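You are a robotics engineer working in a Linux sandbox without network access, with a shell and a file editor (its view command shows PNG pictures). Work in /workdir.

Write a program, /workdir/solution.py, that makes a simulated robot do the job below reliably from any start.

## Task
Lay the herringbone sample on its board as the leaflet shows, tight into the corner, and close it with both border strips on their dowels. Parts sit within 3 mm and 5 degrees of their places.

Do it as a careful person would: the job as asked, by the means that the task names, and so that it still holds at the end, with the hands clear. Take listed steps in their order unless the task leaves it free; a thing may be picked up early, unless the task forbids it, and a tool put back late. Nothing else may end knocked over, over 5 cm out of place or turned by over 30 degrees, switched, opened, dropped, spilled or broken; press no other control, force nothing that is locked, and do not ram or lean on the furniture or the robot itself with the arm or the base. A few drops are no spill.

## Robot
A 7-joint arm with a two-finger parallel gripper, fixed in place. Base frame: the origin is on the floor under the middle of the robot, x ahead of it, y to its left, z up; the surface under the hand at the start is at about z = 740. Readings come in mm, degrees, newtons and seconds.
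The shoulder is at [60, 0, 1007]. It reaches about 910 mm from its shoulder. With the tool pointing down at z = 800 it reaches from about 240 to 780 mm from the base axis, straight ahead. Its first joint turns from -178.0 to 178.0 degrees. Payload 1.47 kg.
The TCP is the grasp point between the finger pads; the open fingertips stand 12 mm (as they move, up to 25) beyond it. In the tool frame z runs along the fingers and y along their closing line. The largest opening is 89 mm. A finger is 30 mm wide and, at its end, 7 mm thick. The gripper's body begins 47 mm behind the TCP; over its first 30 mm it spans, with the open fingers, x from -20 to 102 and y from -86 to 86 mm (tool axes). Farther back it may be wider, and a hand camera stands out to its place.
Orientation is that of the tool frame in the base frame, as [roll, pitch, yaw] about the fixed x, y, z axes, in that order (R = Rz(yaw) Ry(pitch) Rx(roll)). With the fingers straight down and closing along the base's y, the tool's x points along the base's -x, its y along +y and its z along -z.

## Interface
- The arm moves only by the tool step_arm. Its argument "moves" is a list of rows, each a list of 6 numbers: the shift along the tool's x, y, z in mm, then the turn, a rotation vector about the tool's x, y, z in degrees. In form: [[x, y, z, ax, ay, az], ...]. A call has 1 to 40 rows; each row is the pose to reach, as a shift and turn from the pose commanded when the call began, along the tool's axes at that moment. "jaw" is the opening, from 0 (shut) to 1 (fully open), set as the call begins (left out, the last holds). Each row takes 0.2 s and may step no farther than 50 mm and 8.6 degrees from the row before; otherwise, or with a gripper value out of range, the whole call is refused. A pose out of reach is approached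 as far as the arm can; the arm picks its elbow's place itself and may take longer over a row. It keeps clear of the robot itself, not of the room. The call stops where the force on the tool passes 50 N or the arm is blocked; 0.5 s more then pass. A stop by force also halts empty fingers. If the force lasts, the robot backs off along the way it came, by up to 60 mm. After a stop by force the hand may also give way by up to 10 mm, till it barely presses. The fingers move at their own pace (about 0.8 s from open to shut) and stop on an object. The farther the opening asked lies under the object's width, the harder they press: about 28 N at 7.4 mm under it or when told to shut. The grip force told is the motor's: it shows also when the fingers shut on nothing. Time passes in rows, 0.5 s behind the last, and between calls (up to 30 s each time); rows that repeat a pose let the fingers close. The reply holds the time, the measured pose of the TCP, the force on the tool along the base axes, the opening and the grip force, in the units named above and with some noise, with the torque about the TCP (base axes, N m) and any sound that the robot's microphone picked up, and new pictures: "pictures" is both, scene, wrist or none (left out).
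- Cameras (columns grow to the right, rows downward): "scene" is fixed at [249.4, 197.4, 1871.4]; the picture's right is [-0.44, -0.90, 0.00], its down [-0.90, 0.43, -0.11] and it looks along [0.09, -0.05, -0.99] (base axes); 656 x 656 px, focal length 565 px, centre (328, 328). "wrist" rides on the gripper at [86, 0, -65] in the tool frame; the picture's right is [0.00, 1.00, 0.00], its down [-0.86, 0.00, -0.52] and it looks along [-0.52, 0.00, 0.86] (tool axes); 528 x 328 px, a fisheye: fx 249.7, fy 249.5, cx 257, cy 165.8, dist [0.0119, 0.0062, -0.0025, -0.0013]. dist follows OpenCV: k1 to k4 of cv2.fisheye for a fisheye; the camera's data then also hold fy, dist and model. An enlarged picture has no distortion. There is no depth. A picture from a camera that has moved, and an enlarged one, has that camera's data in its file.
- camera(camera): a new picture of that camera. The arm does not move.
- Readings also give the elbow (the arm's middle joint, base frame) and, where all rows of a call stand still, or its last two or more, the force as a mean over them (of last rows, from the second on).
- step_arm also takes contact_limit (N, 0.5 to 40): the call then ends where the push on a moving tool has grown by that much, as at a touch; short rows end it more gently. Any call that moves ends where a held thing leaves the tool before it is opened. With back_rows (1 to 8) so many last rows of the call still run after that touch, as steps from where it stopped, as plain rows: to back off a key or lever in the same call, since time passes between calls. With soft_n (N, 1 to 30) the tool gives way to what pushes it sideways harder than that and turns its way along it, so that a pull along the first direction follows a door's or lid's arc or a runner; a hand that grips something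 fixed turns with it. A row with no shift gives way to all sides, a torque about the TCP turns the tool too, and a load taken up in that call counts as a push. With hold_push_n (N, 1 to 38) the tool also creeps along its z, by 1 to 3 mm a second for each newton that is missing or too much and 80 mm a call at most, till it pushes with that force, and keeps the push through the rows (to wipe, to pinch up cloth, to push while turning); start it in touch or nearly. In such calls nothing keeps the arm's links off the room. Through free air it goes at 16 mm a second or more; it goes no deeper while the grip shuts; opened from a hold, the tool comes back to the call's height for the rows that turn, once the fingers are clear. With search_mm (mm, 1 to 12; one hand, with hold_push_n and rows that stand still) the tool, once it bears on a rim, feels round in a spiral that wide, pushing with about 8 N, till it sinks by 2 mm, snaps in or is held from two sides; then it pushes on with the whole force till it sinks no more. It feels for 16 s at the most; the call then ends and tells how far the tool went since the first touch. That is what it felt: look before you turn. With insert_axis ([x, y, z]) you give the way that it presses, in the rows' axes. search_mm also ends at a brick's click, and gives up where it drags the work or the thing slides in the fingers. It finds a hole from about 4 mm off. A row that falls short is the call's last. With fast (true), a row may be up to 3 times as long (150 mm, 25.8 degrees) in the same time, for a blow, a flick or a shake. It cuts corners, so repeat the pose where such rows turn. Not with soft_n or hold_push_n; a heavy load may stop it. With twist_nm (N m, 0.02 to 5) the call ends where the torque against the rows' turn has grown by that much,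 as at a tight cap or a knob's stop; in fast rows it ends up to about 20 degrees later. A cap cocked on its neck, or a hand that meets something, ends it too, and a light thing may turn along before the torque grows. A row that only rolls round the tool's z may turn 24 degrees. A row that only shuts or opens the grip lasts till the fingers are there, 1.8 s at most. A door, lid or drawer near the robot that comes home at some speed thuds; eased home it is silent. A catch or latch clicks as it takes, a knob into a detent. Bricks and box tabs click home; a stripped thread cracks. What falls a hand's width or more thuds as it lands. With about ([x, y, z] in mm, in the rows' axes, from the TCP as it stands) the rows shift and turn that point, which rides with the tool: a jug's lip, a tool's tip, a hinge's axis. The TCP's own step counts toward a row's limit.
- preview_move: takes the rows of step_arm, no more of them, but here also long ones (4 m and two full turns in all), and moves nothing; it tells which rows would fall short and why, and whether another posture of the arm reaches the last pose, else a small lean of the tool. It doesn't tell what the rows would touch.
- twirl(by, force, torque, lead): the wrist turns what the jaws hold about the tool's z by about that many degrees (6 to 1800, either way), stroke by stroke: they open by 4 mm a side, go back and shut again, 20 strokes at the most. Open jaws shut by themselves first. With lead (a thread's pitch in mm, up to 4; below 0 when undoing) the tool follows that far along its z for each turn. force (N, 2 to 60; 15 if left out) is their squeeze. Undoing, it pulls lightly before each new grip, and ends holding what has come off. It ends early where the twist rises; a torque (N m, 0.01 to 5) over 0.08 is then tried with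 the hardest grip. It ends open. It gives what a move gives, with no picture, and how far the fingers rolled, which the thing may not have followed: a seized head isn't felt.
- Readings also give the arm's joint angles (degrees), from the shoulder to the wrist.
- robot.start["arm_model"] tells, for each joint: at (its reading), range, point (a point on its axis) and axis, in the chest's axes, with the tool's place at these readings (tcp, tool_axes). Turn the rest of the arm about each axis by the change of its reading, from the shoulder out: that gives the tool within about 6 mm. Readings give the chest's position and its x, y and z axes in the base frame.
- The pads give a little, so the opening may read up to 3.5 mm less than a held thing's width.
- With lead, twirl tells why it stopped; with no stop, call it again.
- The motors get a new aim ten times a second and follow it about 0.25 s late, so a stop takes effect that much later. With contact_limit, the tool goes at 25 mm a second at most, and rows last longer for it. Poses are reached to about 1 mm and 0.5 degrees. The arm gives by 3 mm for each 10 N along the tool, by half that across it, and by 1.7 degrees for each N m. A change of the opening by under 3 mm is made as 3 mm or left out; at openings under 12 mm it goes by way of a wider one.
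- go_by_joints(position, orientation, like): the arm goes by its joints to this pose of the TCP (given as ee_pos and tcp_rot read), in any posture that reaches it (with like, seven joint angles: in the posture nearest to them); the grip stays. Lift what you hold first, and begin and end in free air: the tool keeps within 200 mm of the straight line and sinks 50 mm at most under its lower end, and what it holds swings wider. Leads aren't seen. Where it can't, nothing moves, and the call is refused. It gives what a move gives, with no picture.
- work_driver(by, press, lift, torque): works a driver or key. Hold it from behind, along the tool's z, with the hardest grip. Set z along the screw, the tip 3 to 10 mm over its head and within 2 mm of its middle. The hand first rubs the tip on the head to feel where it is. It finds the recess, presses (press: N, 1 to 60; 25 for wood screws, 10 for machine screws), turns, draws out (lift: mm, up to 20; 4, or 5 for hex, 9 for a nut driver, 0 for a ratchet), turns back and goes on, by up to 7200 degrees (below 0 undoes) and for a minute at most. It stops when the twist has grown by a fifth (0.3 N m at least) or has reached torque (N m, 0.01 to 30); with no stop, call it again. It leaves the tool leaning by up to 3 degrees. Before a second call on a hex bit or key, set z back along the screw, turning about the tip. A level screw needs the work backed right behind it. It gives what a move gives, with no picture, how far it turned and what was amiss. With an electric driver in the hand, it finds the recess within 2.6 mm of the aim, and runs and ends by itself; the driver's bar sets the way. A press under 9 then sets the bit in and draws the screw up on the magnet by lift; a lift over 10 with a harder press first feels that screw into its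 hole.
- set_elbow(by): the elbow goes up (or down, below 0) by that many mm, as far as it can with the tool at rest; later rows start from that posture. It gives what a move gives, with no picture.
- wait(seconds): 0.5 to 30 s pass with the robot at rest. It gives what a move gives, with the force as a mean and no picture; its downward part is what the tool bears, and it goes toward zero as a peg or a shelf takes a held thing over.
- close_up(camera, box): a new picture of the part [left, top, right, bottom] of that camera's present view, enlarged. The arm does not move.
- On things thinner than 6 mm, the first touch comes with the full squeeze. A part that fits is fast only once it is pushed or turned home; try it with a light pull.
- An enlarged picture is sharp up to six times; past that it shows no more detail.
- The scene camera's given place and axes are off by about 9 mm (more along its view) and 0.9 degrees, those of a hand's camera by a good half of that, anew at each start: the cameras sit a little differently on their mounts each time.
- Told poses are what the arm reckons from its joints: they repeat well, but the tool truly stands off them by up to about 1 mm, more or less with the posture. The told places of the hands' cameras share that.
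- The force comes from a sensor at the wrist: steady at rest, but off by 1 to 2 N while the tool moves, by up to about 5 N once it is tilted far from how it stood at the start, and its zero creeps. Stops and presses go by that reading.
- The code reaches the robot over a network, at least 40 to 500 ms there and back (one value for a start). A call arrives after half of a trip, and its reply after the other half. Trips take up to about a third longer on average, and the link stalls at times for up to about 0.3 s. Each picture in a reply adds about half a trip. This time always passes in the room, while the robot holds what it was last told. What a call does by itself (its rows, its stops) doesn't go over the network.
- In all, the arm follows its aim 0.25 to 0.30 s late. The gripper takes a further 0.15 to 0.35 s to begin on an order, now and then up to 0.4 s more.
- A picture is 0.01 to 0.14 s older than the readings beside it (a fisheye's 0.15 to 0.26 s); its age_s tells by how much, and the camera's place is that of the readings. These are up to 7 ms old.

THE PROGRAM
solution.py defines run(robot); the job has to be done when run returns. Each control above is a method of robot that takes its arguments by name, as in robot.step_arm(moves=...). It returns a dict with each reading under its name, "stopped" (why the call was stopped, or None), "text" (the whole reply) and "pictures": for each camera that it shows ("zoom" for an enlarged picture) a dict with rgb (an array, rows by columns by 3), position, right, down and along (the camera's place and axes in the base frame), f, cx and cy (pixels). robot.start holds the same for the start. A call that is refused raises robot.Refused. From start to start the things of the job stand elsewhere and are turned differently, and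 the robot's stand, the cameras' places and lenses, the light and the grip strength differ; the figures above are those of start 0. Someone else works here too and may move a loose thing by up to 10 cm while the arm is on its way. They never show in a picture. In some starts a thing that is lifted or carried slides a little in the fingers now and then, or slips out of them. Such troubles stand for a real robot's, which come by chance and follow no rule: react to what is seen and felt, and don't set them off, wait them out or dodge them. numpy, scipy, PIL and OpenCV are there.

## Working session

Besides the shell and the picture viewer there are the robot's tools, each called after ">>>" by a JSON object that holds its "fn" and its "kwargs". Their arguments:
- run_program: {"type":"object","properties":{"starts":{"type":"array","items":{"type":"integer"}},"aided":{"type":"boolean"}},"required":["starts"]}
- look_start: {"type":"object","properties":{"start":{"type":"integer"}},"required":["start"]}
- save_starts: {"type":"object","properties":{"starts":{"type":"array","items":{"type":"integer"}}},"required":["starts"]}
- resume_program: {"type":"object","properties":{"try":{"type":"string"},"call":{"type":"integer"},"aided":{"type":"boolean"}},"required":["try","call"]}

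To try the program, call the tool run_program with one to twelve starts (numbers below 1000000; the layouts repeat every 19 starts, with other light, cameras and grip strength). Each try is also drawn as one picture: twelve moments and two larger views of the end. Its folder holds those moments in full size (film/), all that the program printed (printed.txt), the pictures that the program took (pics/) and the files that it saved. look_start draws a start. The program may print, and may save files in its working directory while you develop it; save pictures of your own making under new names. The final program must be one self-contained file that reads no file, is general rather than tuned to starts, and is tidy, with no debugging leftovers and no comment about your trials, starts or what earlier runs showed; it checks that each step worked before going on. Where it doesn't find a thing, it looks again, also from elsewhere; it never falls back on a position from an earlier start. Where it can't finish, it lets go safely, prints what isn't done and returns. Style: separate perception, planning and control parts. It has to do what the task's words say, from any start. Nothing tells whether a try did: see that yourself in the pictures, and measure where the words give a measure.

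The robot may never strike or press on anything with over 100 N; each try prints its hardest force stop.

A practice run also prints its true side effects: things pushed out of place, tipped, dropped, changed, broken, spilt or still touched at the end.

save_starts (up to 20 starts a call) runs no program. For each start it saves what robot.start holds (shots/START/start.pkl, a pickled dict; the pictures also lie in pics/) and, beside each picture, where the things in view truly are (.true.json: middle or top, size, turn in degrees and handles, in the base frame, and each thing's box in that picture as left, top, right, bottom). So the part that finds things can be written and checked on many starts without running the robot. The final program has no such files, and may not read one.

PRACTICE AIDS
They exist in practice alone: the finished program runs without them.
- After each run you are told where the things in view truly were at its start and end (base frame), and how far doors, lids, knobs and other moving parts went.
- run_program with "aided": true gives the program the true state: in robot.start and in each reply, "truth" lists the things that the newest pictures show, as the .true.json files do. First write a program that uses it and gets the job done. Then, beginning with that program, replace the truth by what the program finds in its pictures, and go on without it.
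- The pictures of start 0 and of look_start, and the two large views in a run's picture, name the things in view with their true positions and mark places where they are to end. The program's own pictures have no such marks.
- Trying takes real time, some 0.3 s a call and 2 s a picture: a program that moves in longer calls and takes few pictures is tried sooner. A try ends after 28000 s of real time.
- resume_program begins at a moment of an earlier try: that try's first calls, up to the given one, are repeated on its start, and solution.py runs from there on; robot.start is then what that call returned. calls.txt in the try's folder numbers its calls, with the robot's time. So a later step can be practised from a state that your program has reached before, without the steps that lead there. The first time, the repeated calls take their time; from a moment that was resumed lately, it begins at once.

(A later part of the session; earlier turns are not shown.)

```bash
cd /workdir && ls -la . src && cat src/a_geometry.py
```

```text
.:
total 128
drwxr-xr-x  8 agent agent  4096 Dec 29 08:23 .
drwxr-xr-x 22 root  root   4096 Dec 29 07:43 ..
-rw-r--r--  1 agent agent  2200 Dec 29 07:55 base.py
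-rw-r--r--  1 agent agent 54555 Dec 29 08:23 cal.pkl
-rw-r--r--  1 agent agent   419 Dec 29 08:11 col.py
-rw-r--r--  1 agent agent   927 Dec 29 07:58 geo.py
-rw-r--r--  1 agent agent  4065 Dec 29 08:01 geo2.py
-rw-r--r--  1 agent agent  3493 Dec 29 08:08 geo3.py
-rw-r--r--  1 agent agent   308 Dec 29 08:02 geo_p.pkl
drwxr-xr-x  2 agent agent  4096 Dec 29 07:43 pics
drwxr-xr-x 17 agent agent  4096 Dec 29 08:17 runs
drwxr-xr-x 40 agent agent  4096 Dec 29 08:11 shots
-rw-r--r--  1 agent agent  4315 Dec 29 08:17 solution.py
drwxr-xr-x  2 agent agent  4096 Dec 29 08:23 src
drwxr-xr-x  3 agent agent  4096 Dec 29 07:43 start0
-rw-r--r--  1 agent agent  1089 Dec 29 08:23 t_board.py
drwxr-xr-x  2 agent agent  4096 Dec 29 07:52 v

src:
total 40
drwxr-xr-x 2 agent agent  4096 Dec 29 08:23 .
drwxr-xr-x 8 agent agent  4096 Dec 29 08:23 ..
-rw-r--r-- 1 agent agent  9769 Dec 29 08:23 a_geometry.py
-rw-r--r-- 1 agent agent 18505 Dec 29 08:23 b_perception.py
"""Lay the herringbone sample on its board and close it with the two border strips.

Sections: geometry, the kit, perception, planning, control, the job.
Lengths are in mm and angles in degrees; poses are 4x4 matrices, in the base frame unless named otherwise.
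"""
import itertools
from dataclasses import dataclass

import cv2
import numpy as np
from scipy.optimize import least_squares
from scipy.spatial.transform import Rotation


# ======================================================================================
# Geometry
# ======================================================================================

CORNER_SIGNS = np.array(list(itertools.product((-1.0, 1.0), repeat=3)))
inverse = np.linalg.inv


def frame(position=(0, 0, 0), axes=np.eye(3)):
    pose = np.eye(4)
    pose[:3, :3], pose[:3, 3] = axes, position
    return pose


def shift(x=0.0, y=0.0, z=0.0):
    return frame((x, y, z))


def turn(x=0.0, y=0.0, z=0.0):
    """The turn by a rotation vector."""
    return frame(axes=Rotation.from_rotvec((x, y, z), degrees=True).as_matrix())


def motion(six):
    """The pose that a shift and a rotation vector stand for."""
    return shift(*six[:3]) @ turn(*six[3:])


def six_of(pose):
    return np.r_[pose[:3, 3], Rotation.from_matrix(pose[:3, :3]).as_rotvec(degrees=True)]


def between(start, end, share):
    return start @ motion(six_of(inverse(start) @ end) * share)


def raised(pose, height):
    return shift(z=height) @ pose


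def place(pose, points):
    return np.asarray(points, float) @ pose[:3, :3].T + pose[:3, 3]


def heading(vector):
    return np.degrees(np.arctan2(vector[1], vector[0]))


def wrap(angle, period=360.0):
    return (angle + period / 2) % period - period / 2


def tilt_of(pose):
    """How far the z axis of a pose is from the vertical, up or down."""
    return np.degrees(np.arccos(min(abs(pose[2, 2]), 1.0)))


@dataclass(eq=False)
class Box:
    pose: np.ndarray
    size: np.ndarray

    @staticmethod
    def spanning(x, y, z):
        limits = np.array([x, y, z], float)
        return Box(frame(limits.mean(1)), np.abs(limits[:, 1] - limits[:, 0]))

    @property
    def centre(self):
        return self.pose[:3, 3]

    def moved(self, pose):
        return Box(pose @ self.pose, self.size)

    def corners(self, margin=0.0):
        return place(self.pose, CORNER_SIGNS * (self.size / 2 + margin))

    def hides(self, eye, points):
        """Which of the points lie behind this box as seen from the eye."""
        to_box = inverse(self.pose)
        origin = place(to_box, eye)
        rays = place(to_box, points) - origin + 1e-9
        limits = (np.array([[-0.5], [0.5]]) * (self.size - 0.6) - origin)[:, None] / rays
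        enter, leave = limits.min(0).max(1), limits.max(0).min(1)
        return (enter < leave) & (enter < 1) & (leave > 0)


def clearance(boxes, others):
    """The smallest gap between two sets of boxes (separating axes); negative where they overlap."""
    if not boxes or not others:
        return np.inf
    a, b = (np.array([box.pose for box in group]) for group in (boxes, others))
    half_a, half_b = (np.array([box.size / 2 for box in group]) for group in (boxes, others))
    offset = b[None, :, :3, 3] - a[:, None, :3, 3]
    rough = np.linalg.norm(offset, axis=2) - np.linalg.norm(half_a, axis=1)[:, None] - np.linalg.norm(half_b, axis=1)
    i, j = np.nonzero(rough < 40)
    if not len(i):
        return 40.0
    axes_a, axes_b = a[i, :3, :3].transpose(0, 2, 1), b[j, :3, :3].transpose(0, 2, 1)
    crossed = np.cross(axes_a[:, :, None], axes_b[:, None]).reshape(-1, 9, 3)
    axes = np.concatenate([axes_a, axes_b, crossed], 1)
    axes = axes / np.maximum(np.linalg.norm(axes, axis=2, keepdims=True), 1e-6)
    gaps = np.abs(axes @ offset[i, j][:, :, None])
    gaps -= np.abs(axes @ a[i, :3, :3]) @ half_a[i][:, :, None] + np.abs(axes @ b[j, :3, :3]) @ half_b[j][:, :, None]
    return float(np.where(np.linalg.norm(axes, axis=2) > 0.5, gaps[..., 0], -np.inf).max(1).min())


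# ======================================================================================
# The kit and the hand
#
# Board frame: the origin is the fences' inner corner on the board's top, x runs along the left
# fence (down the leaflet's plan), y along the far fence (to the plan's right), z is up.
# ======================================================================================

TABLE_Z = 740.0
CELL = 40.0
THICKNESS = 19.0
FIELD = 240.5
PLATE_THICKNESS = 12.0
STRIP_LENGTH, STRIP_WIDTH = 264.0, 24.0
HOLE_OFFSET, HOLE_RADIUS = 90.0, 4.3
DOWEL_HEIGHT = 15.0


@dataclass(frozen=True)
class Kind:
    wood: str
    length: float
    width: float = CELL

    @property
    def size(self):
        return np.array([self.length, self.width, THICKNESS])

    @property
    def symmetry(self):
        """The smallest turn about the vertical that leaves such a part as it was."""
        return 90 if self.length == self.width else 180

    def __str__(self):
        if self.wood == 'cherry':
            return 'border strip'
        return '%s %s block' % (('square', 'short', 'long')[round(self.length / CELL) - 1], self.wood)


STRIP = Kind('cherry', STRIP_LENGTH, STRIP_WIDTH)


@dataclass(eq=False)
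class Slot:
    """The place of one part, in the board frame."""
    name: str
    kind: Kind
    pose: np.ndarray


def block_slot(wood, cells, row, column):
    """Oak runs along the rows of the plan and walnut down its columns."""
    extent = np.array([1, cells] if wood == 'oak' else [cells, 1])
    centre = (np.array([row, column]) + extent / 2) * CELL
    kind = Kind(wood, cells * CELL)
    pose = shift(*centre, THICKNESS / 2) @ turn(z=90 if wood == 'oak' else 0)
    return Slot('%s at row %d, column %d' % (kind, row + 1, column + 1), kind, pose)


# The leaflet's steps 2 to 5 as (wood, cells, row, column), each ordered from the corner outward.
LEAFLET_STEPS = (
    (('oak', 3, 0, 0), ('walnut', 3, 1, 0), ('walnut', 1, 0, 3), ('oak', 3, 1, 1)),
    (('oak', 1, 4, 0), ('walnut', 3, 2, 1), ('walnut', 2, 0, 4), ('oak', 3, 2, 2)),
    (('oak', 2, 5, 0), ('walnut', 3, 3, 2), ('walnut', 3, 0, 5), ('oak', 3, 3, 3)),
    (('walnut', 2, 4, 3), ('oak', 2, 4, 4), ('walnut', 1, 5, 4), ('oak', 1, 5, 5)),
)
BLOCK_SLOTS = [block_slot(*entry) for step in LEAFLET_STEPS for entry in step]
STRIP_SLOTS = [
    Slot('near border strip', STRIP, shift(252.8, 132.3, THICKNESS / 2) @ turn(z=90)),
    Slot('right border strip', STRIP, shift(108.2, 252.8, THICKNESS / 2)),
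]
DOWEL_PLACES = [place(slot.pose, (side * HOLE_OFFSET, 0, 0))[:2] for slot in STRIP_SLOTS for side in (-1, 1)]

PLATE = Box.spanning((-30, FIELD + 30), (-30, FIELD + 30), (-PLATE_THICKNESS, 0))
FENCES = [Box.spanning((-STRIP_WIDTH, 0), (-STRIP_WIDTH, FIELD), (0, THICKNESS)),
          Box.spanning((0, FIELD + STRIP_WIDTH), (-STRIP_WIDTH, 0), (0, THICKNESS))]
DOWELS = [Box.spanning((x - 4, x + 4), (y - 4, y + 4), (0, DOWEL_HEIGHT)) for x, y in DOWEL_PLACES]
TABS = [Box.spanning(x, (FIELD / 2 - 12, FIELD / 2 + 12), (-PLATE_THICKNESS, -4))
        for x in ((-51, -30), (FIELD + 30, FIELD + 51))]

# Leaflet frame: the origin is the middle of its lower edge and x points from its face to its back.
LEAFLET_WIDTH = 420.0
LEAFLET_BOXES = [Box.spanning((0, 150), (-215, 215), (0, 305)).moved(turn(y=27)),
                 Box.spanning((120, 260), (-215, 215), (0, 200))]

MAX_OPENING = 89.0
FINGER_HALF_WIDTH = 15.0
CAMERA_IN_TOOL = frame((86, 0, -65)) @ turn(y=-31.1) @ turn(z=90)
FISHEYE_FOCAL, FISHEYE_CENTRE, FISHEYE_SIZE = 249.7, np.array([257.0, 165.8]), np.array([528, 328])


def fingertip(opening):
    """How far the fingertips stand beyond the TCP; they swing on an arc."""
    return float(np.interp(opening, (0, 18, 27, 40, 53, 71, 89), (24.4, 25.3, 25.0, 24.1, 22.6, 18.5, 12.4)))


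def finger_boxes(opening):
    """Both fingers in the tool frame: the thin plate, the rib on its back and the knuckle."""
    tip, inner = fingertip(opening), opening / 2
    pieces = ((FINGER_HALF_WIDTH, 6.8, (tip - 40, tip)), (8.5, 13.6, (tip - 40, tip - 7.5)),
              (13.5, 17.0, (-47, tip - 37)))
    return [Box.spanning((-half, half), (side * inner, side * (inner + thickness)), z)
            for half, thickness, z in pieces for side in (-1, 1)]


def palm_boxes(opening):
    """The gripper's links and the face of its body, in the tool frame."""
    span = 54 + 0.37 * opening
    return [Box.spanning((-9, 9), (side * opening / 2, side * span), (-80, fingertip(opening) - 52))
            for side in (-1, 1)] + [Box.spanning((-28, 28), (-53, 53), (-62, -47))]


BODY_BOXES = [Box.spanning((-40, 40), (-55, 55), (-300, -62)),
              Box.spanning((-57, -30), (-25, 25), (-119, -79)),
              Box.spanning((35, 109), (-22, 22), (-125, -60))]


def hand_boxes(tool, opening):
    return [box.moved(tool) for box in finger_boxes(opening) + palm_boxes(opening) + BODY_BOXES]


@dataclass(eq=False)
class Part:
    """A block or strip and where it was last seen; slot is set once it has been laid."""
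    kind: Kind
    pose: np.ndarray
    slot: Slot = None

    @property
    def box(self):
        return Box(self.pose, self.kind.size)


class World:
    """What is known of the table."""

    def __init__(self, board):
        self.board = board
        self.leaflet = None
        self.parts = []

    def board_boxes(self):
        return [box.moved(self.board) for box in [PLATE] + FENCES + DOWELS + TABS]

    def leaflet_boxes(self):
        return [] if self.leaflet is None else [box.moved(self.leaflet) for box in LEAFLET_BOXES]

    def part_boxes(self, without=None):
        return [part.box for part in self.parts if part is not without]

    def obstacles(self, without=None):
        return self.board_boxes() + self.part_boxes(without)
```

```bash
cd /workdir && cat src/b_perception.py && cat t_board.py && cat base.py
```

```text
# ======================================================================================
# Perception
# ======================================================================================

class Camera:
    """What is learnt about the wrist camera: how it sits on its mount, and its colour cast."""

    def __init__(self):
        self.mount = np.eye(4)
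        self.white = np.ones(3)


class View:
    """One enlarged, undistorted picture of the wrist camera."""

    def __init__(self, picture, tool, opening, camera):
        self.camera, self.tool, self.opening = camera, tool, opening
        self.focal = picture['f']
        self.centre = np.array([picture['cx'], picture['cy']]) - 0.5
        axes = np.column_stack([picture['right'], picture['down'], picture['along']])
        self.told = frame(picture['position'], Rotation.from_matrix(axes).as_matrix())
        rgb = cv2.GaussianBlur(np.asarray(picture['rgb'], np.float32), (0, 0), 0.8)
        self.rgb = rgb * np.float32(70 / max(rgb.mean(), 1.0))
        hand = [box.moved(tool) for box in finger_boxes(opening) + palm_boxes(opening)]
        self.open_area = 1 - self.outline(hand, 2.5)

    @property
    def pose(self):
        return self.told @ self.camera.mount

    @property
    def eye(self):
        return self.pose[:3, 3]

    def project(self, points, pose=None):
        """The pixels of points, and how many pixels a millimetre spans there."""
        pose = self.pose if pose is None else pose
        local = (points - pose[:3, 3]) @ pose[:3, :3]
        scale = self.focal / np.maximum(local[..., 2], 1.0)
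        return local[..., :2] * scale[..., None] + self.centre, scale

    def outline(self, boxes, margin=0.0):
        """A mask of the pixels that the boxes cover."""
        mask = np.zeros(self.rgb.shape[:2], np.float32)
        for box in boxes:
            pixels = np.clip(self.project(box.corners(margin))[0], -3e4, 3e4)
            cv2.fillConvexPoly(mask, cv2.convexHull(np.round(pixels).astype(np.int32)), 1.0)
        return mask

    def sees(self, points, occluders=()):
        seen = sample(self.open_area, self.project(points)[0]) > 0.99
        for box in occluders:
            seen &= ~box.hides(self.eye, points)
        return seen

    def tones(self):
        """Per pixel, with the cast removed: warmth (red over blue), redness (red over green), lightness."""
        red, green, blue = cv2.split(np.log(self.rgb / self.camera.white.astype(np.float32) + 4))
        return cv2.merge([red - blue, red - green, green])

    def contrast(self, pixels, normals, step):
        """The colour step across an edge at these pixels, as a share of the brightness there."""
        ahead, behind = sample(self.rgb, pixels + normals * step), sample(self.rgb, pixels - normals * step)
        return np.linalg.norm(ahead - behind, axis=-1) / ((ahead + behind).mean(-1) + 60)


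def sample(image, pixels):
    """The image's values at any array of pixel places; zero outside."""
    flat = np.asarray(pixels, np.float32).reshape(-1, 2)
    rows = np.pad(flat, ((0, 1024 - len(flat) % 1024), (0, 0))).reshape(-1, 1024, 2)
    values = cv2.remap(image, rows, None, cv2.INTER_LINEAR).reshape((-1,) + image.shape[2:])
    return values[:len(flat)].reshape(pixels.shape[:-1] + image.shape[2:])


# ---------------------------------------------------------------- fitting models to edges

@dataclass
class Edges:
    """Points on a model's edges with the edges' directions; side numbers the edge of each point."""
    points: np.ndarray
    tangents: np.ndarray
    side: np.ndarray

    @staticmethod
    def of_lines(lines, spacing):
        points, tangents, side = [], [], []
        for number, (start, end) in enumerate(np.array(lines, float)):
            length = np.linalg.norm(end - start)
            for distance in np.linspace(2.5, length - 2.5, max(int(length / spacing), 8)):
                points.append(start + (end - start) * distance / length)
                tangents.append((end - start) / length)
                side.append(number)
        return Edges(np.array(points), np.array(tangents), np.array(side))

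    def __getitem__(self, chosen):
        return Edges(self.points[chosen], self.tangents[chosen], self.side[chosen])

    def in_picture(self, view, pose):
        """The points' pixels, the edges' unit normals there and the pixels per millimetre."""
        pixels, scale = view.project(place(pose, self.points))
        along = view.project(place(pose, self.points + 0.5 * self.tangents))[0] - pixels
        normals = along[:, ::-1] * (1, -1) / (np.linalg.norm(along, axis=1, keepdims=True) + 1e-9)
        return pixels, normals, scale


def ring(corners, z):
    """The lines of a level polygon."""
    return [((*a, z), (*b, z)) for a, b in zip(corners, corners[1:] + corners[:1])]


def part_edges(kind, spacing=4.0):
    """The rim of a part's top face, and a strip's holes."""
    x, y, z = kind.size / 2
    edges = Edges.of_lines(ring([(-x, -y), (x, -y), (x, y), (-x, y)], z), spacing)
    if kind != STRIP:
        return edges
    angles = np.tile(np.linspace(0, 2 * np.pi, 20, endpoint=False), 2)
    radial = np.column_stack([np.cos(angles), np.sin(angles), 0 * angles])
    rims = HOLE_RADIUS * radial + np.repeat([(-HOLE_OFFSET, 0, z), (HOLE_OFFSET, 0, z)], 20, axis=0)
    return Edges(np.r_[edges.points, rims], np.r_[edges.tangents, np.cross((0, 0, 1), radial)],
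                 np.r_[edges.side, np.repeat((4, 5), 20)])


def board_edges():
    """The rims of the fences' top and of the plate's top."""
    out, far, low, high = -STRIP_WIDTH, FIELD + STRIP_WIDTH, -30, FIELD + 30
    return Edges.of_lines(ring([(out, out), (far, out), (far, 0), (0, 0), (0, FIELD), (out, FIELD)], THICKNESS)
                          + ring([(low, low), (high, low), (high, high), (low, high)], 0), 5.0)


@dataclass
class Matches:
    """Model points together with the picture edges found for them."""
    view: View
    points: np.ndarray
    pixels: np.ndarray
    normals: np.ndarray
    scale: np.ndarray
    sought: int

    def misfit(self, pose, camera_pose=None):
        """How far, in mm, each point lies from its edge with the model at this pose."""
        pixels = self.view.project(place(pose, self.points), camera_pose)[0]
        return ((pixels - self.pixels) * self.normals).sum(1) / self.scale


def match_edges(view, edges, pose, reach, occluders=(), offset=(0, 0)):
    """Looks for the clearest edge within reach of each visible model point."""
    edges = edges[view.sees(place(pose, edges.points), occluders)]
    pixels, normals, scale = edges.in_picture(view, pose)
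    pixels = pixels + offset
    steps = np.linspace(-1, 1, 33) * np.maximum(reach * scale, 2.0)[:, None]
    lines = pixels[:, None] + steps[..., None] * normals[:, None]
    inside = (sample(view.open_area, lines[:, [0, -1]] + 2 * normals[:, None] * [[-1], [1]]) > 0.99).all(1)
    strength = np.mean([view.contrast(lines + aside * normals[:, None, ::-1] * (1, -1), normals[:, None], 0.8)
                        for aside in (-1.5, 0, 1.5)], axis=0)
    best, peak = strength.argmax(1), strength.max(1, initial=0)
    near_peak = np.abs(steps - steps[np.arange(len(best)), best][:, None]) < 2
    weights = np.maximum(strength - 0.7 * peak[:, None], 0) * near_peak + 1e-9
    found = pixels + normals * ((weights * steps).sum(1) / weights.sum(1))[:, None]
    good = inside & (best > 0) & (best < 32) & (peak > 0.025)
    return Matches(view, edges.points[good], found[good], normals[good], scale[good], int(inside.sum()))


def support_of(matches, pose):
    """The share of the visible model points that lie on an edge of the pictures."""
    hits = sum((np.abs(m.misfit(pose)) < np.maximum(0.6, 0.9 / m.scale)).sum() for m in matches)
    return hits / max(sum(m.sought for m in matches), 20)


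def fit_edges(views, edges, pose, freedom, reaches, occluders=()):
    """Moves a model onto the pictures' edges; freedom is the spread allowed along and about its own axes.

    Returns the pose and its support.
    """
    freedom = np.asarray(freedom, float)
    scaled = np.zeros(6)
    for reach in reaches:
        matches = [match_edges(view, edges, pose @ motion(scaled * freedom), reach, occluders) for view in views]

        def residuals(trial):
            moved = pose @ motion(trial * freedom)
            return np.concatenate([m.misfit(moved) for m in matches] + [0.3 * trial])

        scaled = least_squares(residuals, scaled, loss='cauchy', f_scale=reach / 4, max_nfev=12).x
    pose = pose @ motion(scaled * freedom)
    return pose, support_of([match_edges(view, edges, pose, 2.0, occluders) for view in views], pose)


ON_A_LEVEL = (5, 5, 0.02, 0.02, 0.02, 8)


# ---------------------------------------------------------------- maps of the table

class TableMap:
    """A grid over the table, and pictures laid onto it."""
    LOW, HIGH = np.array([100.0, -800.0]), np.array([1050.0, 800.0])

    def __init__(self, step):
        self.step = step
        self.columns, self.rows = ((self.HIGH - self.LOW) / step).astype(int)

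    def points(self, z):
        x, y = np.meshgrid(np.arange(self.columns), np.arange(self.rows))
        return np.dstack([x * self.step + self.LOW[0], y * self.step + self.LOW[1], np.full(x.shape, z)])

    def lay(self, view, image, z):
        """The image as it falls on the level z."""
        return cv2.remap(image, view.project(self.points(z))[0].astype(np.float32), None, cv2.INTER_LINEAR)

    def weight(self, view, z, usable):
        """How much a view counts at each cell: most where it looks straight down."""
        rays = self.points(z) - view.eye
        return (self.lay(view, usable, z) > 0.99) * (rays[..., 2] ** 2 / (rays ** 2).sum(2)) ** 4

    def blend(self, views, z):
        """The tones of all views on the level z, and which cells were seen."""
        weights = [self.weight(view, z, view.open_area) for view in views]
        total = sum(weights)
        tones = sum(self.lay(view, view.tones(), z) * weight[..., None] for view, weight in zip(views, weights))
        return tones / (total[..., None] + 1e-9), total > 1e-3

    def cover(self, boxes, margin):
        """A mask of the cells under the boxes."""
        mask = np.zeros((self.rows, self.columns), np.uint8)
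        for box in boxes:
            cells = np.round((box.corners(margin)[:, :2] - self.LOW) / self.step).astype(np.int32)
            cv2.fillConvexPoly(mask, cv2.convexHull(cells), 1)
        return mask > 0

    def best_match(self, layers, radius, yaws, allowed=None):
        """Where a pattern fits best. Each layer is a map with its (x range, y range, weight) patches.

        Returns the score and the pattern's pose on the floor plan.
        """
        half = int(radius / self.step)
        grid = np.dstack(np.meshgrid(*[np.arange(-half, half + 1) * self.step] * 2))
        best = (-np.inf, None)
        for yaw in yaws:
            x, y = np.moveaxis(grid @ turn(z=yaw)[:2, :2], 2, 0)
            score = 0
            for image, patches in layers:
                masks = [((x >= xs[0]) & (x <= xs[1]) & (y >= ys[0]) & (y <= ys[1]), w) for xs, ys, w in patches]
                kernel = sum(mask * w / max(mask.sum(), 1) for mask, w in masks)
                score = score + cv2.filter2D(image.astype(np.float32), -1, kernel, borderType=cv2.BORDER_CONSTANT)
            if allowed is not None:
                score = np.where(allowed, score, -np.inf)
            row, column = np.unravel_index(score.argmax(), score.shape)
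            if score[row, column] > best[0]:
                best = (score[row, column], shift(*(self.LOW + self.step * np.array([column, row]))) @ turn(z=yaw))
        return best


def ramp(values, low, high):
    return np.clip((values - low) / (high - low), 0, 1)


# ---------------------------------------------------------------- the board and the leaflet

def find_board(views):
    """The board's rough pose, from its red corner around a plain field; None if it isn't in the pictures."""
    table = TableMap(3.0)
    tones, seen = table.blend(views, TABLE_Z + PLATE_THICKNESS + THICKNESS)
    red = ramp(tones[..., 1], 0.3, 0.55) * seen
    plain = ramp(-np.abs(tones[..., 0] - 0.05), -0.4, -0.25) * seen
    near, far = -FIELD / 2, FIELD / 2
    fence, outside, whole = (near - 24, near), (near - 42, near - 28), (near - 24, far)
    layers = [(red, [(fence, whole, 0.3), (whole, fence, 0.3), (outside, whole, -0.15), (whole, outside, -0.15),
                     ((near + 14, far), (near + 14, far), -0.4)]),
              (plain, [((near + 20, far), (near + 20, far), 0.4)])]
    _, pose = table.best_match(layers, 235, np.arange(0, 360, 6))
    score, pose = table.best_match(layers, 235, heading(pose[:, 0]) + np.arange(-4, 4.1, 1))
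    return pose @ shift(near, near, TABLE_Z + PLATE_THICKNESS) if score > 0.65 else None


def board_colour(views, board):
    """The colour of the bare grey field, which serves as the camera's white."""
    cells = place(board, [(x, y, 0) for x in range(40, 220, 10) for y in range(40, 220, 10)])
    colours = np.concatenate([sample(view.rgb, view.project(cells[view.sees(cells)])[0]) for view in views])
    return np.median(colours / colours[:, 1:2], axis=0)


def picture_offset(view, edges, pose, occluders):
    """The shift in the picture, of up to 15 mm, that lays the model's edges best on the picture's."""
    pixels, normals, scale = edges[view.sees(place(pose, edges.points), occluders)].in_picture(view, pose)
    steps = np.arange(-15, 15.1, 1.0) * np.median(scale)
    offsets = np.array(list(itertools.product(steps, steps)))
    contrast = view.contrast(pixels + offsets[:, None], normals, 1.5 * np.median(scale))
    return offsets[np.minimum(contrast, 0.3).mean(1).argmax()]


def calibrate(views, board, camera):
    """Fits the board's pose and the camera's seat on its mount to views from several sides.

    Sets the camera's mount; returns the board's pose and its support.
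    """
    edges = board_edges()
    freedom = np.array([20, 20, 0.3, 0.01, 0.01, 3, 4, 4, 6, 0.6, 0.6, 0.6])
    scaled = np.zeros(12)
    pose = board
    for number, reach in enumerate((4.0, 3.0, 2.0, 1.5, 1.2)):
        fences = [box.moved(pose) for box in FENCES]
        matches = [match_edges(view, edges, pose, reach, fences,
                               picture_offset(view, edges, pose, fences) if number == 0 else (0, 0)) for view in views]

        def residuals(trial):
            moved, mount = board @ motion((trial * freedom)[:6]), motion((trial * freedom)[6:])
            return np.concatenate([m.misfit(moved, m.view.told @ mount) for m in matches] + [0.3 * trial])

        if number == 0:
            scaled = least_squares(residuals, scaled, loss='soft_l1').x
        scaled = least_squares(residuals, scaled, loss='cauchy', f_scale=reach / 4).x
        pose, camera.mount = board @ motion((scaled * freedom)[:6]), motion((scaled * freedom)[6:])
    return pose, support_of(matches, pose)


def find_leaflet(views, board):
    """The pose of the leaflet that stands behind the board, from its lower edge; None if it isn't seen."""
    table = TableMap(3.0)
    tones, seen = table.blend(views, TABLE_Z)
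    cloth = (1 - 2 * ramp(tones[..., 0], -0.35, -0.12)) * seen
    local = place(inverse(board), table.points(TABLE_Z))
    behind = (local[..., 0] < -45) & (local[..., 0] > -330) & (np.abs(local[..., 1] - FIELD / 2) < 300)
    half = LEAFLET_WIDTH / 2
    layers = [(cloth, [((-14, -2), (-half, half), 0.35), ((2, 14), (-half, half), -0.35),
                       ((0, 20), (half + 2, half + 30), 0.1), ((0, 20), (-half - 30, -half - 2), 0.1),
                       ((2, 20), (half - 30, half - 2), -0.05), ((2, 20), (2 - half, 30 - half), -0.05)])]
    score, pose = table.best_match(layers, 250, heading(-board[:, 0]) + np.arange(-40, 40.1, 1.5), behind)
    return raised(pose, TABLE_Z) if score > 0.55 else None


# ---------------------------------------------------------------- parts

def top_tones(views, box, occluders=()):
    """The median tones of a box's top face, and the lightness of the ground around it; None if hidden."""
    shares = np.array(list(itertools.product(np.linspace(-0.4, 0.4, 9), np.linspace(-0.35, 0.35, 5), [0.5])))
    face = place(box.pose, shares * box.size)
    found = [sample(view.tones(), view.project(face[view.sees(face, occluders)])[0]) for view in views]
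    found = np.concatenate(found)
    return np.median(found, axis=0) if len(found) >= 10 else None


def footprint_map(table, views, world):
    """Maps of what stands on the table: how surely a cell is under wood, and the tones of its top."""
    top = TABLE_Z + THICKNESS
    solid, tones, total = 0, 0, 1e-6
    for view in views:
        picture = view.tones()
        wooden = ramp(picture[..., 0], -0.1, 0.3)
        unknown = np.maximum(view.outline([PLATE.moved(world.board)]), 1 - view.open_area)
        levels = [table.lay(view, np.maximum(wooden, unknown), z) for z in (TABLE_Z + 3, top - 8)]
        weight = table.weight(view, top, view.open_area * (1 - view.outline(world.leaflet_boxes())))
        solid = solid + weight * np.min(levels + [table.lay(view, wooden, top)], axis=0)
        tones = tones + weight[..., None] * table.lay(view, picture, top)
        total = total + weight
    return solid / total, tones / total[..., None]


def find_blobs(views, world, known):
    """The wooden things on the table that aren't among the known boxes, each as a level box."""
    table = TableMap(1.5)
    solid, tones = footprint_map(table, views, world)
    wood = (solid > 0.5) & ~table.cover([PLATE.moved(world.board)] + known, 1.5)
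    red = cv2.medianBlur(tones[..., 1].astype(np.float32), 5) > 0.42
    blobs = []
    for mask in (wood & red, wood & ~red):
        mask = cv2.morphologyEx(mask.astype(np.uint8), cv2.MORPH_CLOSE, np.ones((3, 3)))
        mask = cv2.morphologyEx(mask, cv2.MORPH_OPEN, cv2.getStructuringElement(cv2.MORPH_ELLIPSE, (7, 7)))
        for contour in cv2.findContours(mask, cv2.RETR_EXTERNAL, cv2.CHAIN_APPROX_SIMPLE)[0]:
            centre, sides, angle = cv2.minAreaRect(contour)
            if cv2.contourArea(contour) * table.step ** 2 > 400:
                pose = shift(*(table.LOW + np.array(centre) * table.step), TABLE_Z + THICKNESS / 2)
                size = np.r_[np.sort(sides)[::-1] * table.step + 1, THICKNESS]
                blobs.append(Box(pose @ turn(z=angle + (0 if sides[0] > sides[1] else 90)), size))
    return blobs
import pickle,time,sys
exec(open('src/a_geometry.py').read()+open('src/b_perception.py').read())
np.set_printoptions(precision=2,suppress=True,linewidth=170)
def load(s):
    d=pickle.load(open(f'runs/007_start{s}/data.pkl','rb'));cam=Camera()
    V=[View(z,frame(z['P'],z['R']),z['w'],cam) for z in d['views']]
    return d,cam,V
if __name__=='__main__':
  S={}
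  for s in (100,101,102,103,104,105,106,107,108,12):
    d,cam,V=load(s);t=time.time()
    b0=find_board(V[1:3]);t1=time.time();cam.white=board_colour(V[:4],b0)
    b,sup=calibrate(V[1:3]+V[4:9],b0,cam);t2=time.time()
    w=World(b);w.leaflet=find_leaflet(V[:4],b);t3=time.time()
    blobs=find_blobs(V[:4],w,[]);t4=time.time()
    print(s,b0[:2,3],b[:3,3],round(heading(b[:,0]),2),'sup%.2f'%sup,six_of(cam.mount),'leaf',None if w.leaflet is None else (w.leaflet[:2,3],round(heading(w.leaflet[:,0]))),len(blobs),np.diff([t,t1,t2,t3,t4]))
    print('   ',sorted([(int(x.size[0]),int(x.size[1])) for x in blobs]))
    S[s]=(b,cam.mount,cam.white,w.leaflet,[(x.pose,x.size) for x in blobs])
  pickle.dump(S,open('cal.pkl','wb'))
import numpy as np, pickle, cv2
from scipy.spatial.transform import Rotation as Ro

def down(yaw, pitch=0):
    """tool x (camera side) along azimuth yaw; pitch>0 swings the fingers toward the camera side"""
    return Ro.from_euler('z', yaw, degrees=True).as_matrix() @ np.diag([1., -1, -1]) @ Ro.from_euler('y', pitch, degrees=True).as_matrix()

class Arm:
    def __init__(s, robot):
        s.robot = robot; s.take(robot.start)
    def take(s, r):
        s.r = r; s.P = np.array(r['ee_pos']); s.R = Ro.from_euler('xyz', r['tcp_rot'], degrees=True).as_matrix(); return r
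    def go(s, p, Rn=None, step=45, hold=2, **kw):
        Rn = s.R if Rn is None else Rn
        d = s.R.T @ (np.array(p) - s.P); rv = Ro.from_matrix(s.R.T @ Rn).as_rotvec(degrees=True)
        n = int(max(np.linalg.norm(d) / step, np.linalg.norm(rv) / 8)) + 1
        rows = [list(map(float, np.r_[d, rv] * (i + 1) / n)) for i in range(n)]
        rows += [rows[-1]] * hold
        return s.take(s.robot.step_arm(moves=rows, **kw))
    def joints(s, p, R, like):
        return s.take(s.robot.go_by_joints(position=list(map(float,p)), orientation=list(map(float,Ro.from_matrix(R).as_euler('xyz', degrees=True))), like=like))
    def zoom(s, pts, cam='wrist', pic=None):
        pts = np.array(pts, float)
        if cam == 'wrist':
            c = s.P + s.R @ [86, 0, -65]
            A = np.array([[0, 1, 0], [-.856, 0, -.517], [-.517, 0, .856]]) @ s.R.T
            q = (pts - c) @ A.T
            r = np.hypot(q[:, 0], q[:, 1]); th = np.arctan2(r, q[:, 2])
            uv = q[:, :2] / r[:, None] * th[:, None] * 249.7 + [257, 165.8]
            W, H = 528, 328
        else:
            p = s.robot.start['pictures']['scene']
            q = (pts - p['position']) @ np.array([p['right'], p['down'], p['along']]).T
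            uv = q[:, :2] / q[:, 2:] * p['f'] + [p['cx'], p['cy']]; W = H = 656
        lo = np.clip(uv.min(0), 0, [W, H]); hi = np.clip(uv.max(0), 0, [W, H])
        box = [int(lo[0]), int(lo[1]), int(hi[0]), int(hi[1])]
        r = s.robot.close_up(camera=cam, box=box)
        z = dict(r['pictures']['zoom']); z.update(P=s.P, R=s.R, box=box, q=s.r['joint angles'], truth=r.get('truth'))
        return z
```

```bash
cd /workdir && cat solution.py && ls runs runs/007_start100 && python3 t_board.py
```

```text
import numpy as np, pickle, cv2
from scipy.spatial.transform import Rotation as Ro

def down(yaw, pitch=0):
    """tool x (camera side) along azimuth yaw; pitch>0 swings the fingers toward the camera side"""
    return Ro.from_euler('z', yaw, degrees=True).as_matrix() @ np.diag([1., -1, -1]) @ Ro.from_euler('y', pitch, degrees=True).as_matrix()

class Arm:
    def __init__(s, robot):
        s.robot = robot; s.take(robot.start)
    def take(s, r):
        s.r = r; s.P = np.array(r['ee_pos']); s.R = Ro.from_euler('xyz', r['tcp_rot'], degrees=True).as_matrix(); return r
    def go(s, p, Rn=None, step=45, hold=2, **kw):
        Rn = s.R if Rn is None else Rn
        d = s.R.T @ (np.array(p) - s.P); rv = Ro.from_matrix(s.R.T @ Rn).as_rotvec(degrees=True)
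        n = int(max(np.linalg.norm(d) / step, np.linalg.norm(rv) / 8)) + 1
        rows = [list(map(float, np.r_[d, rv] * (i + 1) / n)) for i in range(n)]
        rows += [rows[-1]] * hold
        return s.take(s.robot.step_arm(moves=rows, **kw))
    def joints(s, p, R, like):
        return s.take(s.robot.go_by_joints(position=list(map(float,p)), orientation=list(map(float,Ro.from_matrix(R).as_euler('xyz', degrees=True))), like=like))
    def zoom(s, pts, cam='wrist', pic=None):
        pts = np.array(pts, float)
        if cam == 'wrist':
            c = s.P + s.R @ [86, 0, -65]
            A = np.array([[0, 1, 0], [-.856, 0, -.517], [-.517, 0, .856]]) @ s.R.T
            q = (pts - c) @ A.T
            r = np.hypot(q[:, 0], q[:, 1]); th = np.arctan2(r, q[:, 2])
            uv = q[:, :2] / r[:, None] * th[:, None] * 249.7 + [257, 165.8]
            W, H = 528, 328
        else:
            p = s.robot.start['pictures']['scene']
            q = (pts - p['position']) @ np.array([p['right'], p['down'], p['along']]).T
            uv = q[:, :2] / q[:, 2:] * p['f'] + [p['cx'], p['cy']]; W = H = 656
        lo = np.clip(uv.min(0), 0, [W, H]); hi = np.clip(uv.max(0), 0, [W, H])
        box = [int(lo[0]), int(lo[1]), int(hi[0]), int(hi[1])]
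        r = s.robot.close_up(camera=cam, box=box)
        z = dict(r['pictures']['zoom']); z.update(P=s.P, R=s.R, box=box, q=s.r['joint angles'], truth=r.get('truth'))
        return z

def box(c, h):
    return [[c[0]+a*h, c[1]+b*h, c[2]+d*h] for a in (-1,1) for b in (-1,1) for d in (-1,1)]
def tip(w): return np.interp(w,[0,18,27,40,44,53,71,89],[24.4,25.3,25,24.1,23.8,22.6,18.5,12.4])
def B(u,v,h): return np.array([525.4-v,200.4-u,752+h])
def run(robot):
    a = Arm(robot); out = []
    def brief(t,r): print(t, 'uvh', np.round([200.4-a.P[1],525.4-a.P[0],a.P[2]-752],1), r['tcp_rot'], r['force'], r['gripper_width'], (r['stopped'] or '')[:45], r['joint angles'])
    r = a.joints([430, 30, 1000], down(0), [0, -10, 0, 120, 0, 70, 0])
    s=robot.start['pictures']['scene']['position']
    P=np.array([430,200,900.]); d=P+[0,0,80]-s; d/=np.linalg.norm(d)
    # tool z perpendicular to the line of sight: true side views of the hand
    side=np.cross(d,[0,0,1]);side/=np.linalg.norm(side);z=np.cross(d,side);z*=-np.sign(z[2])
    for x,jaw in ((side,.5),(-d,.5),(-d,1),(-side,0)):
        a.go(P,np.c_[x,np.cross(z,x),z],jaw=jaw,hold=4);brief('side',a.r)
        o=a.zoom(box(a.P-a.R[:,2]*110,110),'scene');o['w']=a.r['gripper_width'];out.append(o)
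    a.joints([430, 30, 1000], down(0), [0, -10, 0, 120, 0, 70, 0])
    for p,yaw,pitch in (([480,100,1050],0,55),([520,400,1000],120,0),([520,-200,1000],-120,0)):
        a.go([480,100,1050],down(0));a.go(p,down(yaw,pitch),hold=3,jaw=1)
        r=robot.close_up(camera='wrist',box=[60,0,468,328]);out.append(dict(r['pictures']['zoom']))
    a.go([480,100,1050],down(0))
    for h in (8,9,10,11,12,13):
        z=h+24.4
        a.go(B(30,60,z+30),down(0),jaw=0,hold=3); a.go(B(20,60,z))
        brief('back %s'%h,a.go(B(0,60,z),step=2,hold=0,contact_limit=5)); a.go(B(30,60,z))
    def pv(t,p,R):
        d=a.R.T@(np.array(p)-a.P);rv=Ro.from_matrix(a.R.T@R).as_rotvec(degrees=True)
        r=robot.preview_move(moves=[list(map(float,np.r_[d,rv]))]);print(t,r)
    a.go([350,100,850])
    pv('near',[210,74,770],down(20));pv('near lean',[210,74,770],down(20,-12));pv('ok',[300,74,770],down(20))
    pv('near90',[225,0,770],down(90));pv('far',[900,0,770],down(0,45));pv('far2',[900,0,770],down(0,20))
    pickle.dump(out, open('explore.pkl', 'wb'))
runs:
002_start0
003_start0
004_start10
005_start10
007_start100
007_start101
007_start102
007_start103
007_start104
007_start105
007_start106
007_start107
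007_start108
007_start12
008_start10

runs/007_start100:
calls.txt
data.pkl
film
film.png
pics
printed.txt
solution.py
100 [568.25 103.25] [574.91 100.53 751.96] -179.9 sup0.77 [ 4.74  0.87  0.42  0.66 -0.16  0.47] leaf (array([703., -47.]), 2) 26 [1.78 0.74 0.95 1.25]
    [(38, 37), (41, 40), (45, 45), (46, 44), (49, 11), (59, 44), (77, 36), (77, 36), (82, 13), (83, 45), (85, 42), (92, 46), (111, 39), (113, 47), (115, 86), (117, 40), (118, 36), (120, 38), (121, 42), (122, 43), (123, 44), (124, 44), (125, 45), (164, 85), (263, 28), (264, 28)]
101 [711.33 155.13] [723.12 150.23 753.92] 180.0 sup0.78 [ 5.8   0.11 -5.76  0.8   0.33 -0.22] leaf (array([808., 178.]), 6) 20 [1.78 0.77 0.92 1.24]
    [(40, 20), (41, 39), (44, 29), (45, 44), (47, 45), (79, 39), (80, 41), (80, 51), (84, 45), (84, 45), (119, 38), (120, 39), (121, 40), (121, 42), (124, 44), (125, 47), (126, 45), (161, 118), (265, 26), (268, 27)]
102 [670.25 148.25] [675.24 151.09 755.91] -179.96 sup0.76 [ -0.71   2.28 -11.88  -0.08   0.05   0.01] leaf (array([787.,  58.]), -7) 22 [1.85 0.69 0.98 1.27]
    [(40, 40), (41, 19), (42, 41), (45, 44), (46, 45), (48, 29), (68, 40), (81, 42), (82, 38), (84, 44), (84, 46), (85, 50), (119, 40), (120, 39), (122, 42), (122, 43), (124, 43), (125, 46), (126, 46), (170, 134), (220, 29), (263, 28)]
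103 [622.25  49.25] [626.06  49.5  753.34] 179.87 sup0.89 [ 1.03 -4.36  1.86 -0.06 -0.34  0.21] leaf (array([754.,  34.]), -7) 22 [1.79 0.59 0.69 0.89]
    [(31, 28), (39, 39), (41, 40), (44, 43), (45, 44), (55, 41), (78, 39), (79, 40), (84, 44), (86, 44), (119, 40), (120, 42), (121, 39), (124, 43), (124, 44), (124, 45), (124, 46), (163, 59), (265, 27), (267, 27), (340, 115), (433, 47)]
104 [678.33 149.13] [675.39 150.28 752.83] -179.99 sup0.93 [ 2.49  1.23  3.14  0.11 -0.23 -0.38] leaf None 23 [1.53 0.55 0.79 1.1 ]
    [(39, 39), (41, 39), (44, 44), (48, 30), (51, 44), (55, 33), (62, 20), (64, 39), (76, 26), (79, 39), (81, 39), (83, 44), (83, 51), (84, 44), (118, 40), (119, 38), (120, 40), (122, 41), (124, 44), (124, 44), (125, 45), (265, 27), (266, 27)]
105 [529.25 202.25] [524.9  201.05 752.43] -179.95 sup0.75 [ 0.76  0.77  4.41 -0.36  0.3   0.  ] leaf (array([640.,  43.]), -5) 24 [1.39 0.68 0.83 1.2 ]
    [(42, 38), (42, 39), (45, 44), (45, 45), (53, 26), (55, 38), (59, 38), (82, 37), (83, 42), (84, 42), (86, 45), (98, 16), (118, 37), (118, 40), (120, 37), (123, 42), (123, 44), (125, 44), (125, 45), (131, 51), (133, 50), (172, 77), (266, 28), (268, 28)]
106 [679.25 199.25] [674.02 203.07 726.35] -179.39 sup0.56 [  2.31 -12.96  21.03  -1.65  -0.65  -0.75] leaf (array([736., 184.]), 0) 22 [1.6  0.39 0.84 1.03]
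    [(38, 37), (39, 39), (41, 40), (41, 40), (43, 28), (45, 24), (74, 37), (77, 38), (79, 58), (80, 47), (91, 44), (92, 47), (116, 39), (117, 42), (118, 40), (118, 42), (119, 43), (122, 36), (126, 38), (151, 68), (248, 25), (262, 25)]
107 [523.25 151.25] [526.12 150.55 751.24] 179.98 sup0.86 [-0.83 -5.82  6.23 -0.36  0.32  0.49] leaf (array([619.,  46.]), -3) 21 [2.04 0.89 0.99 0.95]
    [(41, 40), (41, 41), (42, 41), (43, 40), (47, 25), (76, 34), (79, 35), (83, 43), (84, 44), (112, 49), (117, 37), (118, 34), (118, 41), (119, 37), (119, 44), (122, 44), (124, 43), (124, 45), (173, 119), (265, 27), (265, 28)]
108 [520.25 196.25] [525.02 200.36 751.34] 179.91 sup0.84 [-0.4  -4.89  2.69 -0.06 -0.34  0.01] leaf (array([622.,  25.]), 0) 25 [1.17 0.4  0.57 0.88]
    [(41, 37), (43, 40), (44, 43), (45, 16), (52, 16), (59, 28), (78, 36), (82, 39), (83, 43), (83, 46), (85, 59), (98, 14), (114, 47), (118, 40), (119, 39), (120, 39), (120, 40), (122, 44), (123, 43), (124, 44), (125, 44), (263, 27), (266, 26), (286, 74), (287, 55)]
12 [523.25 151.25] [521.23 150.79 766.36] -179.9 sup0.55 [ 1.61  9.38 -4.94  0.95 -0.04  0.37] leaf (array([619.,  46.]), -2) 23 [1.35 0.64 0.56 0.84]
    [(43, 41), (43, 43), (44, 43), (45, 44), (55, 32), (68, 15), (81, 38), (84, 38), (87, 45), (87, 47), (117, 40), (117, 43), (119, 52), (123, 37), (125, 40), (125, 46), (127, 45), (128, 45), (128, 48), (179, 131), (245, 16), (270, 28), (274, 28)]
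```

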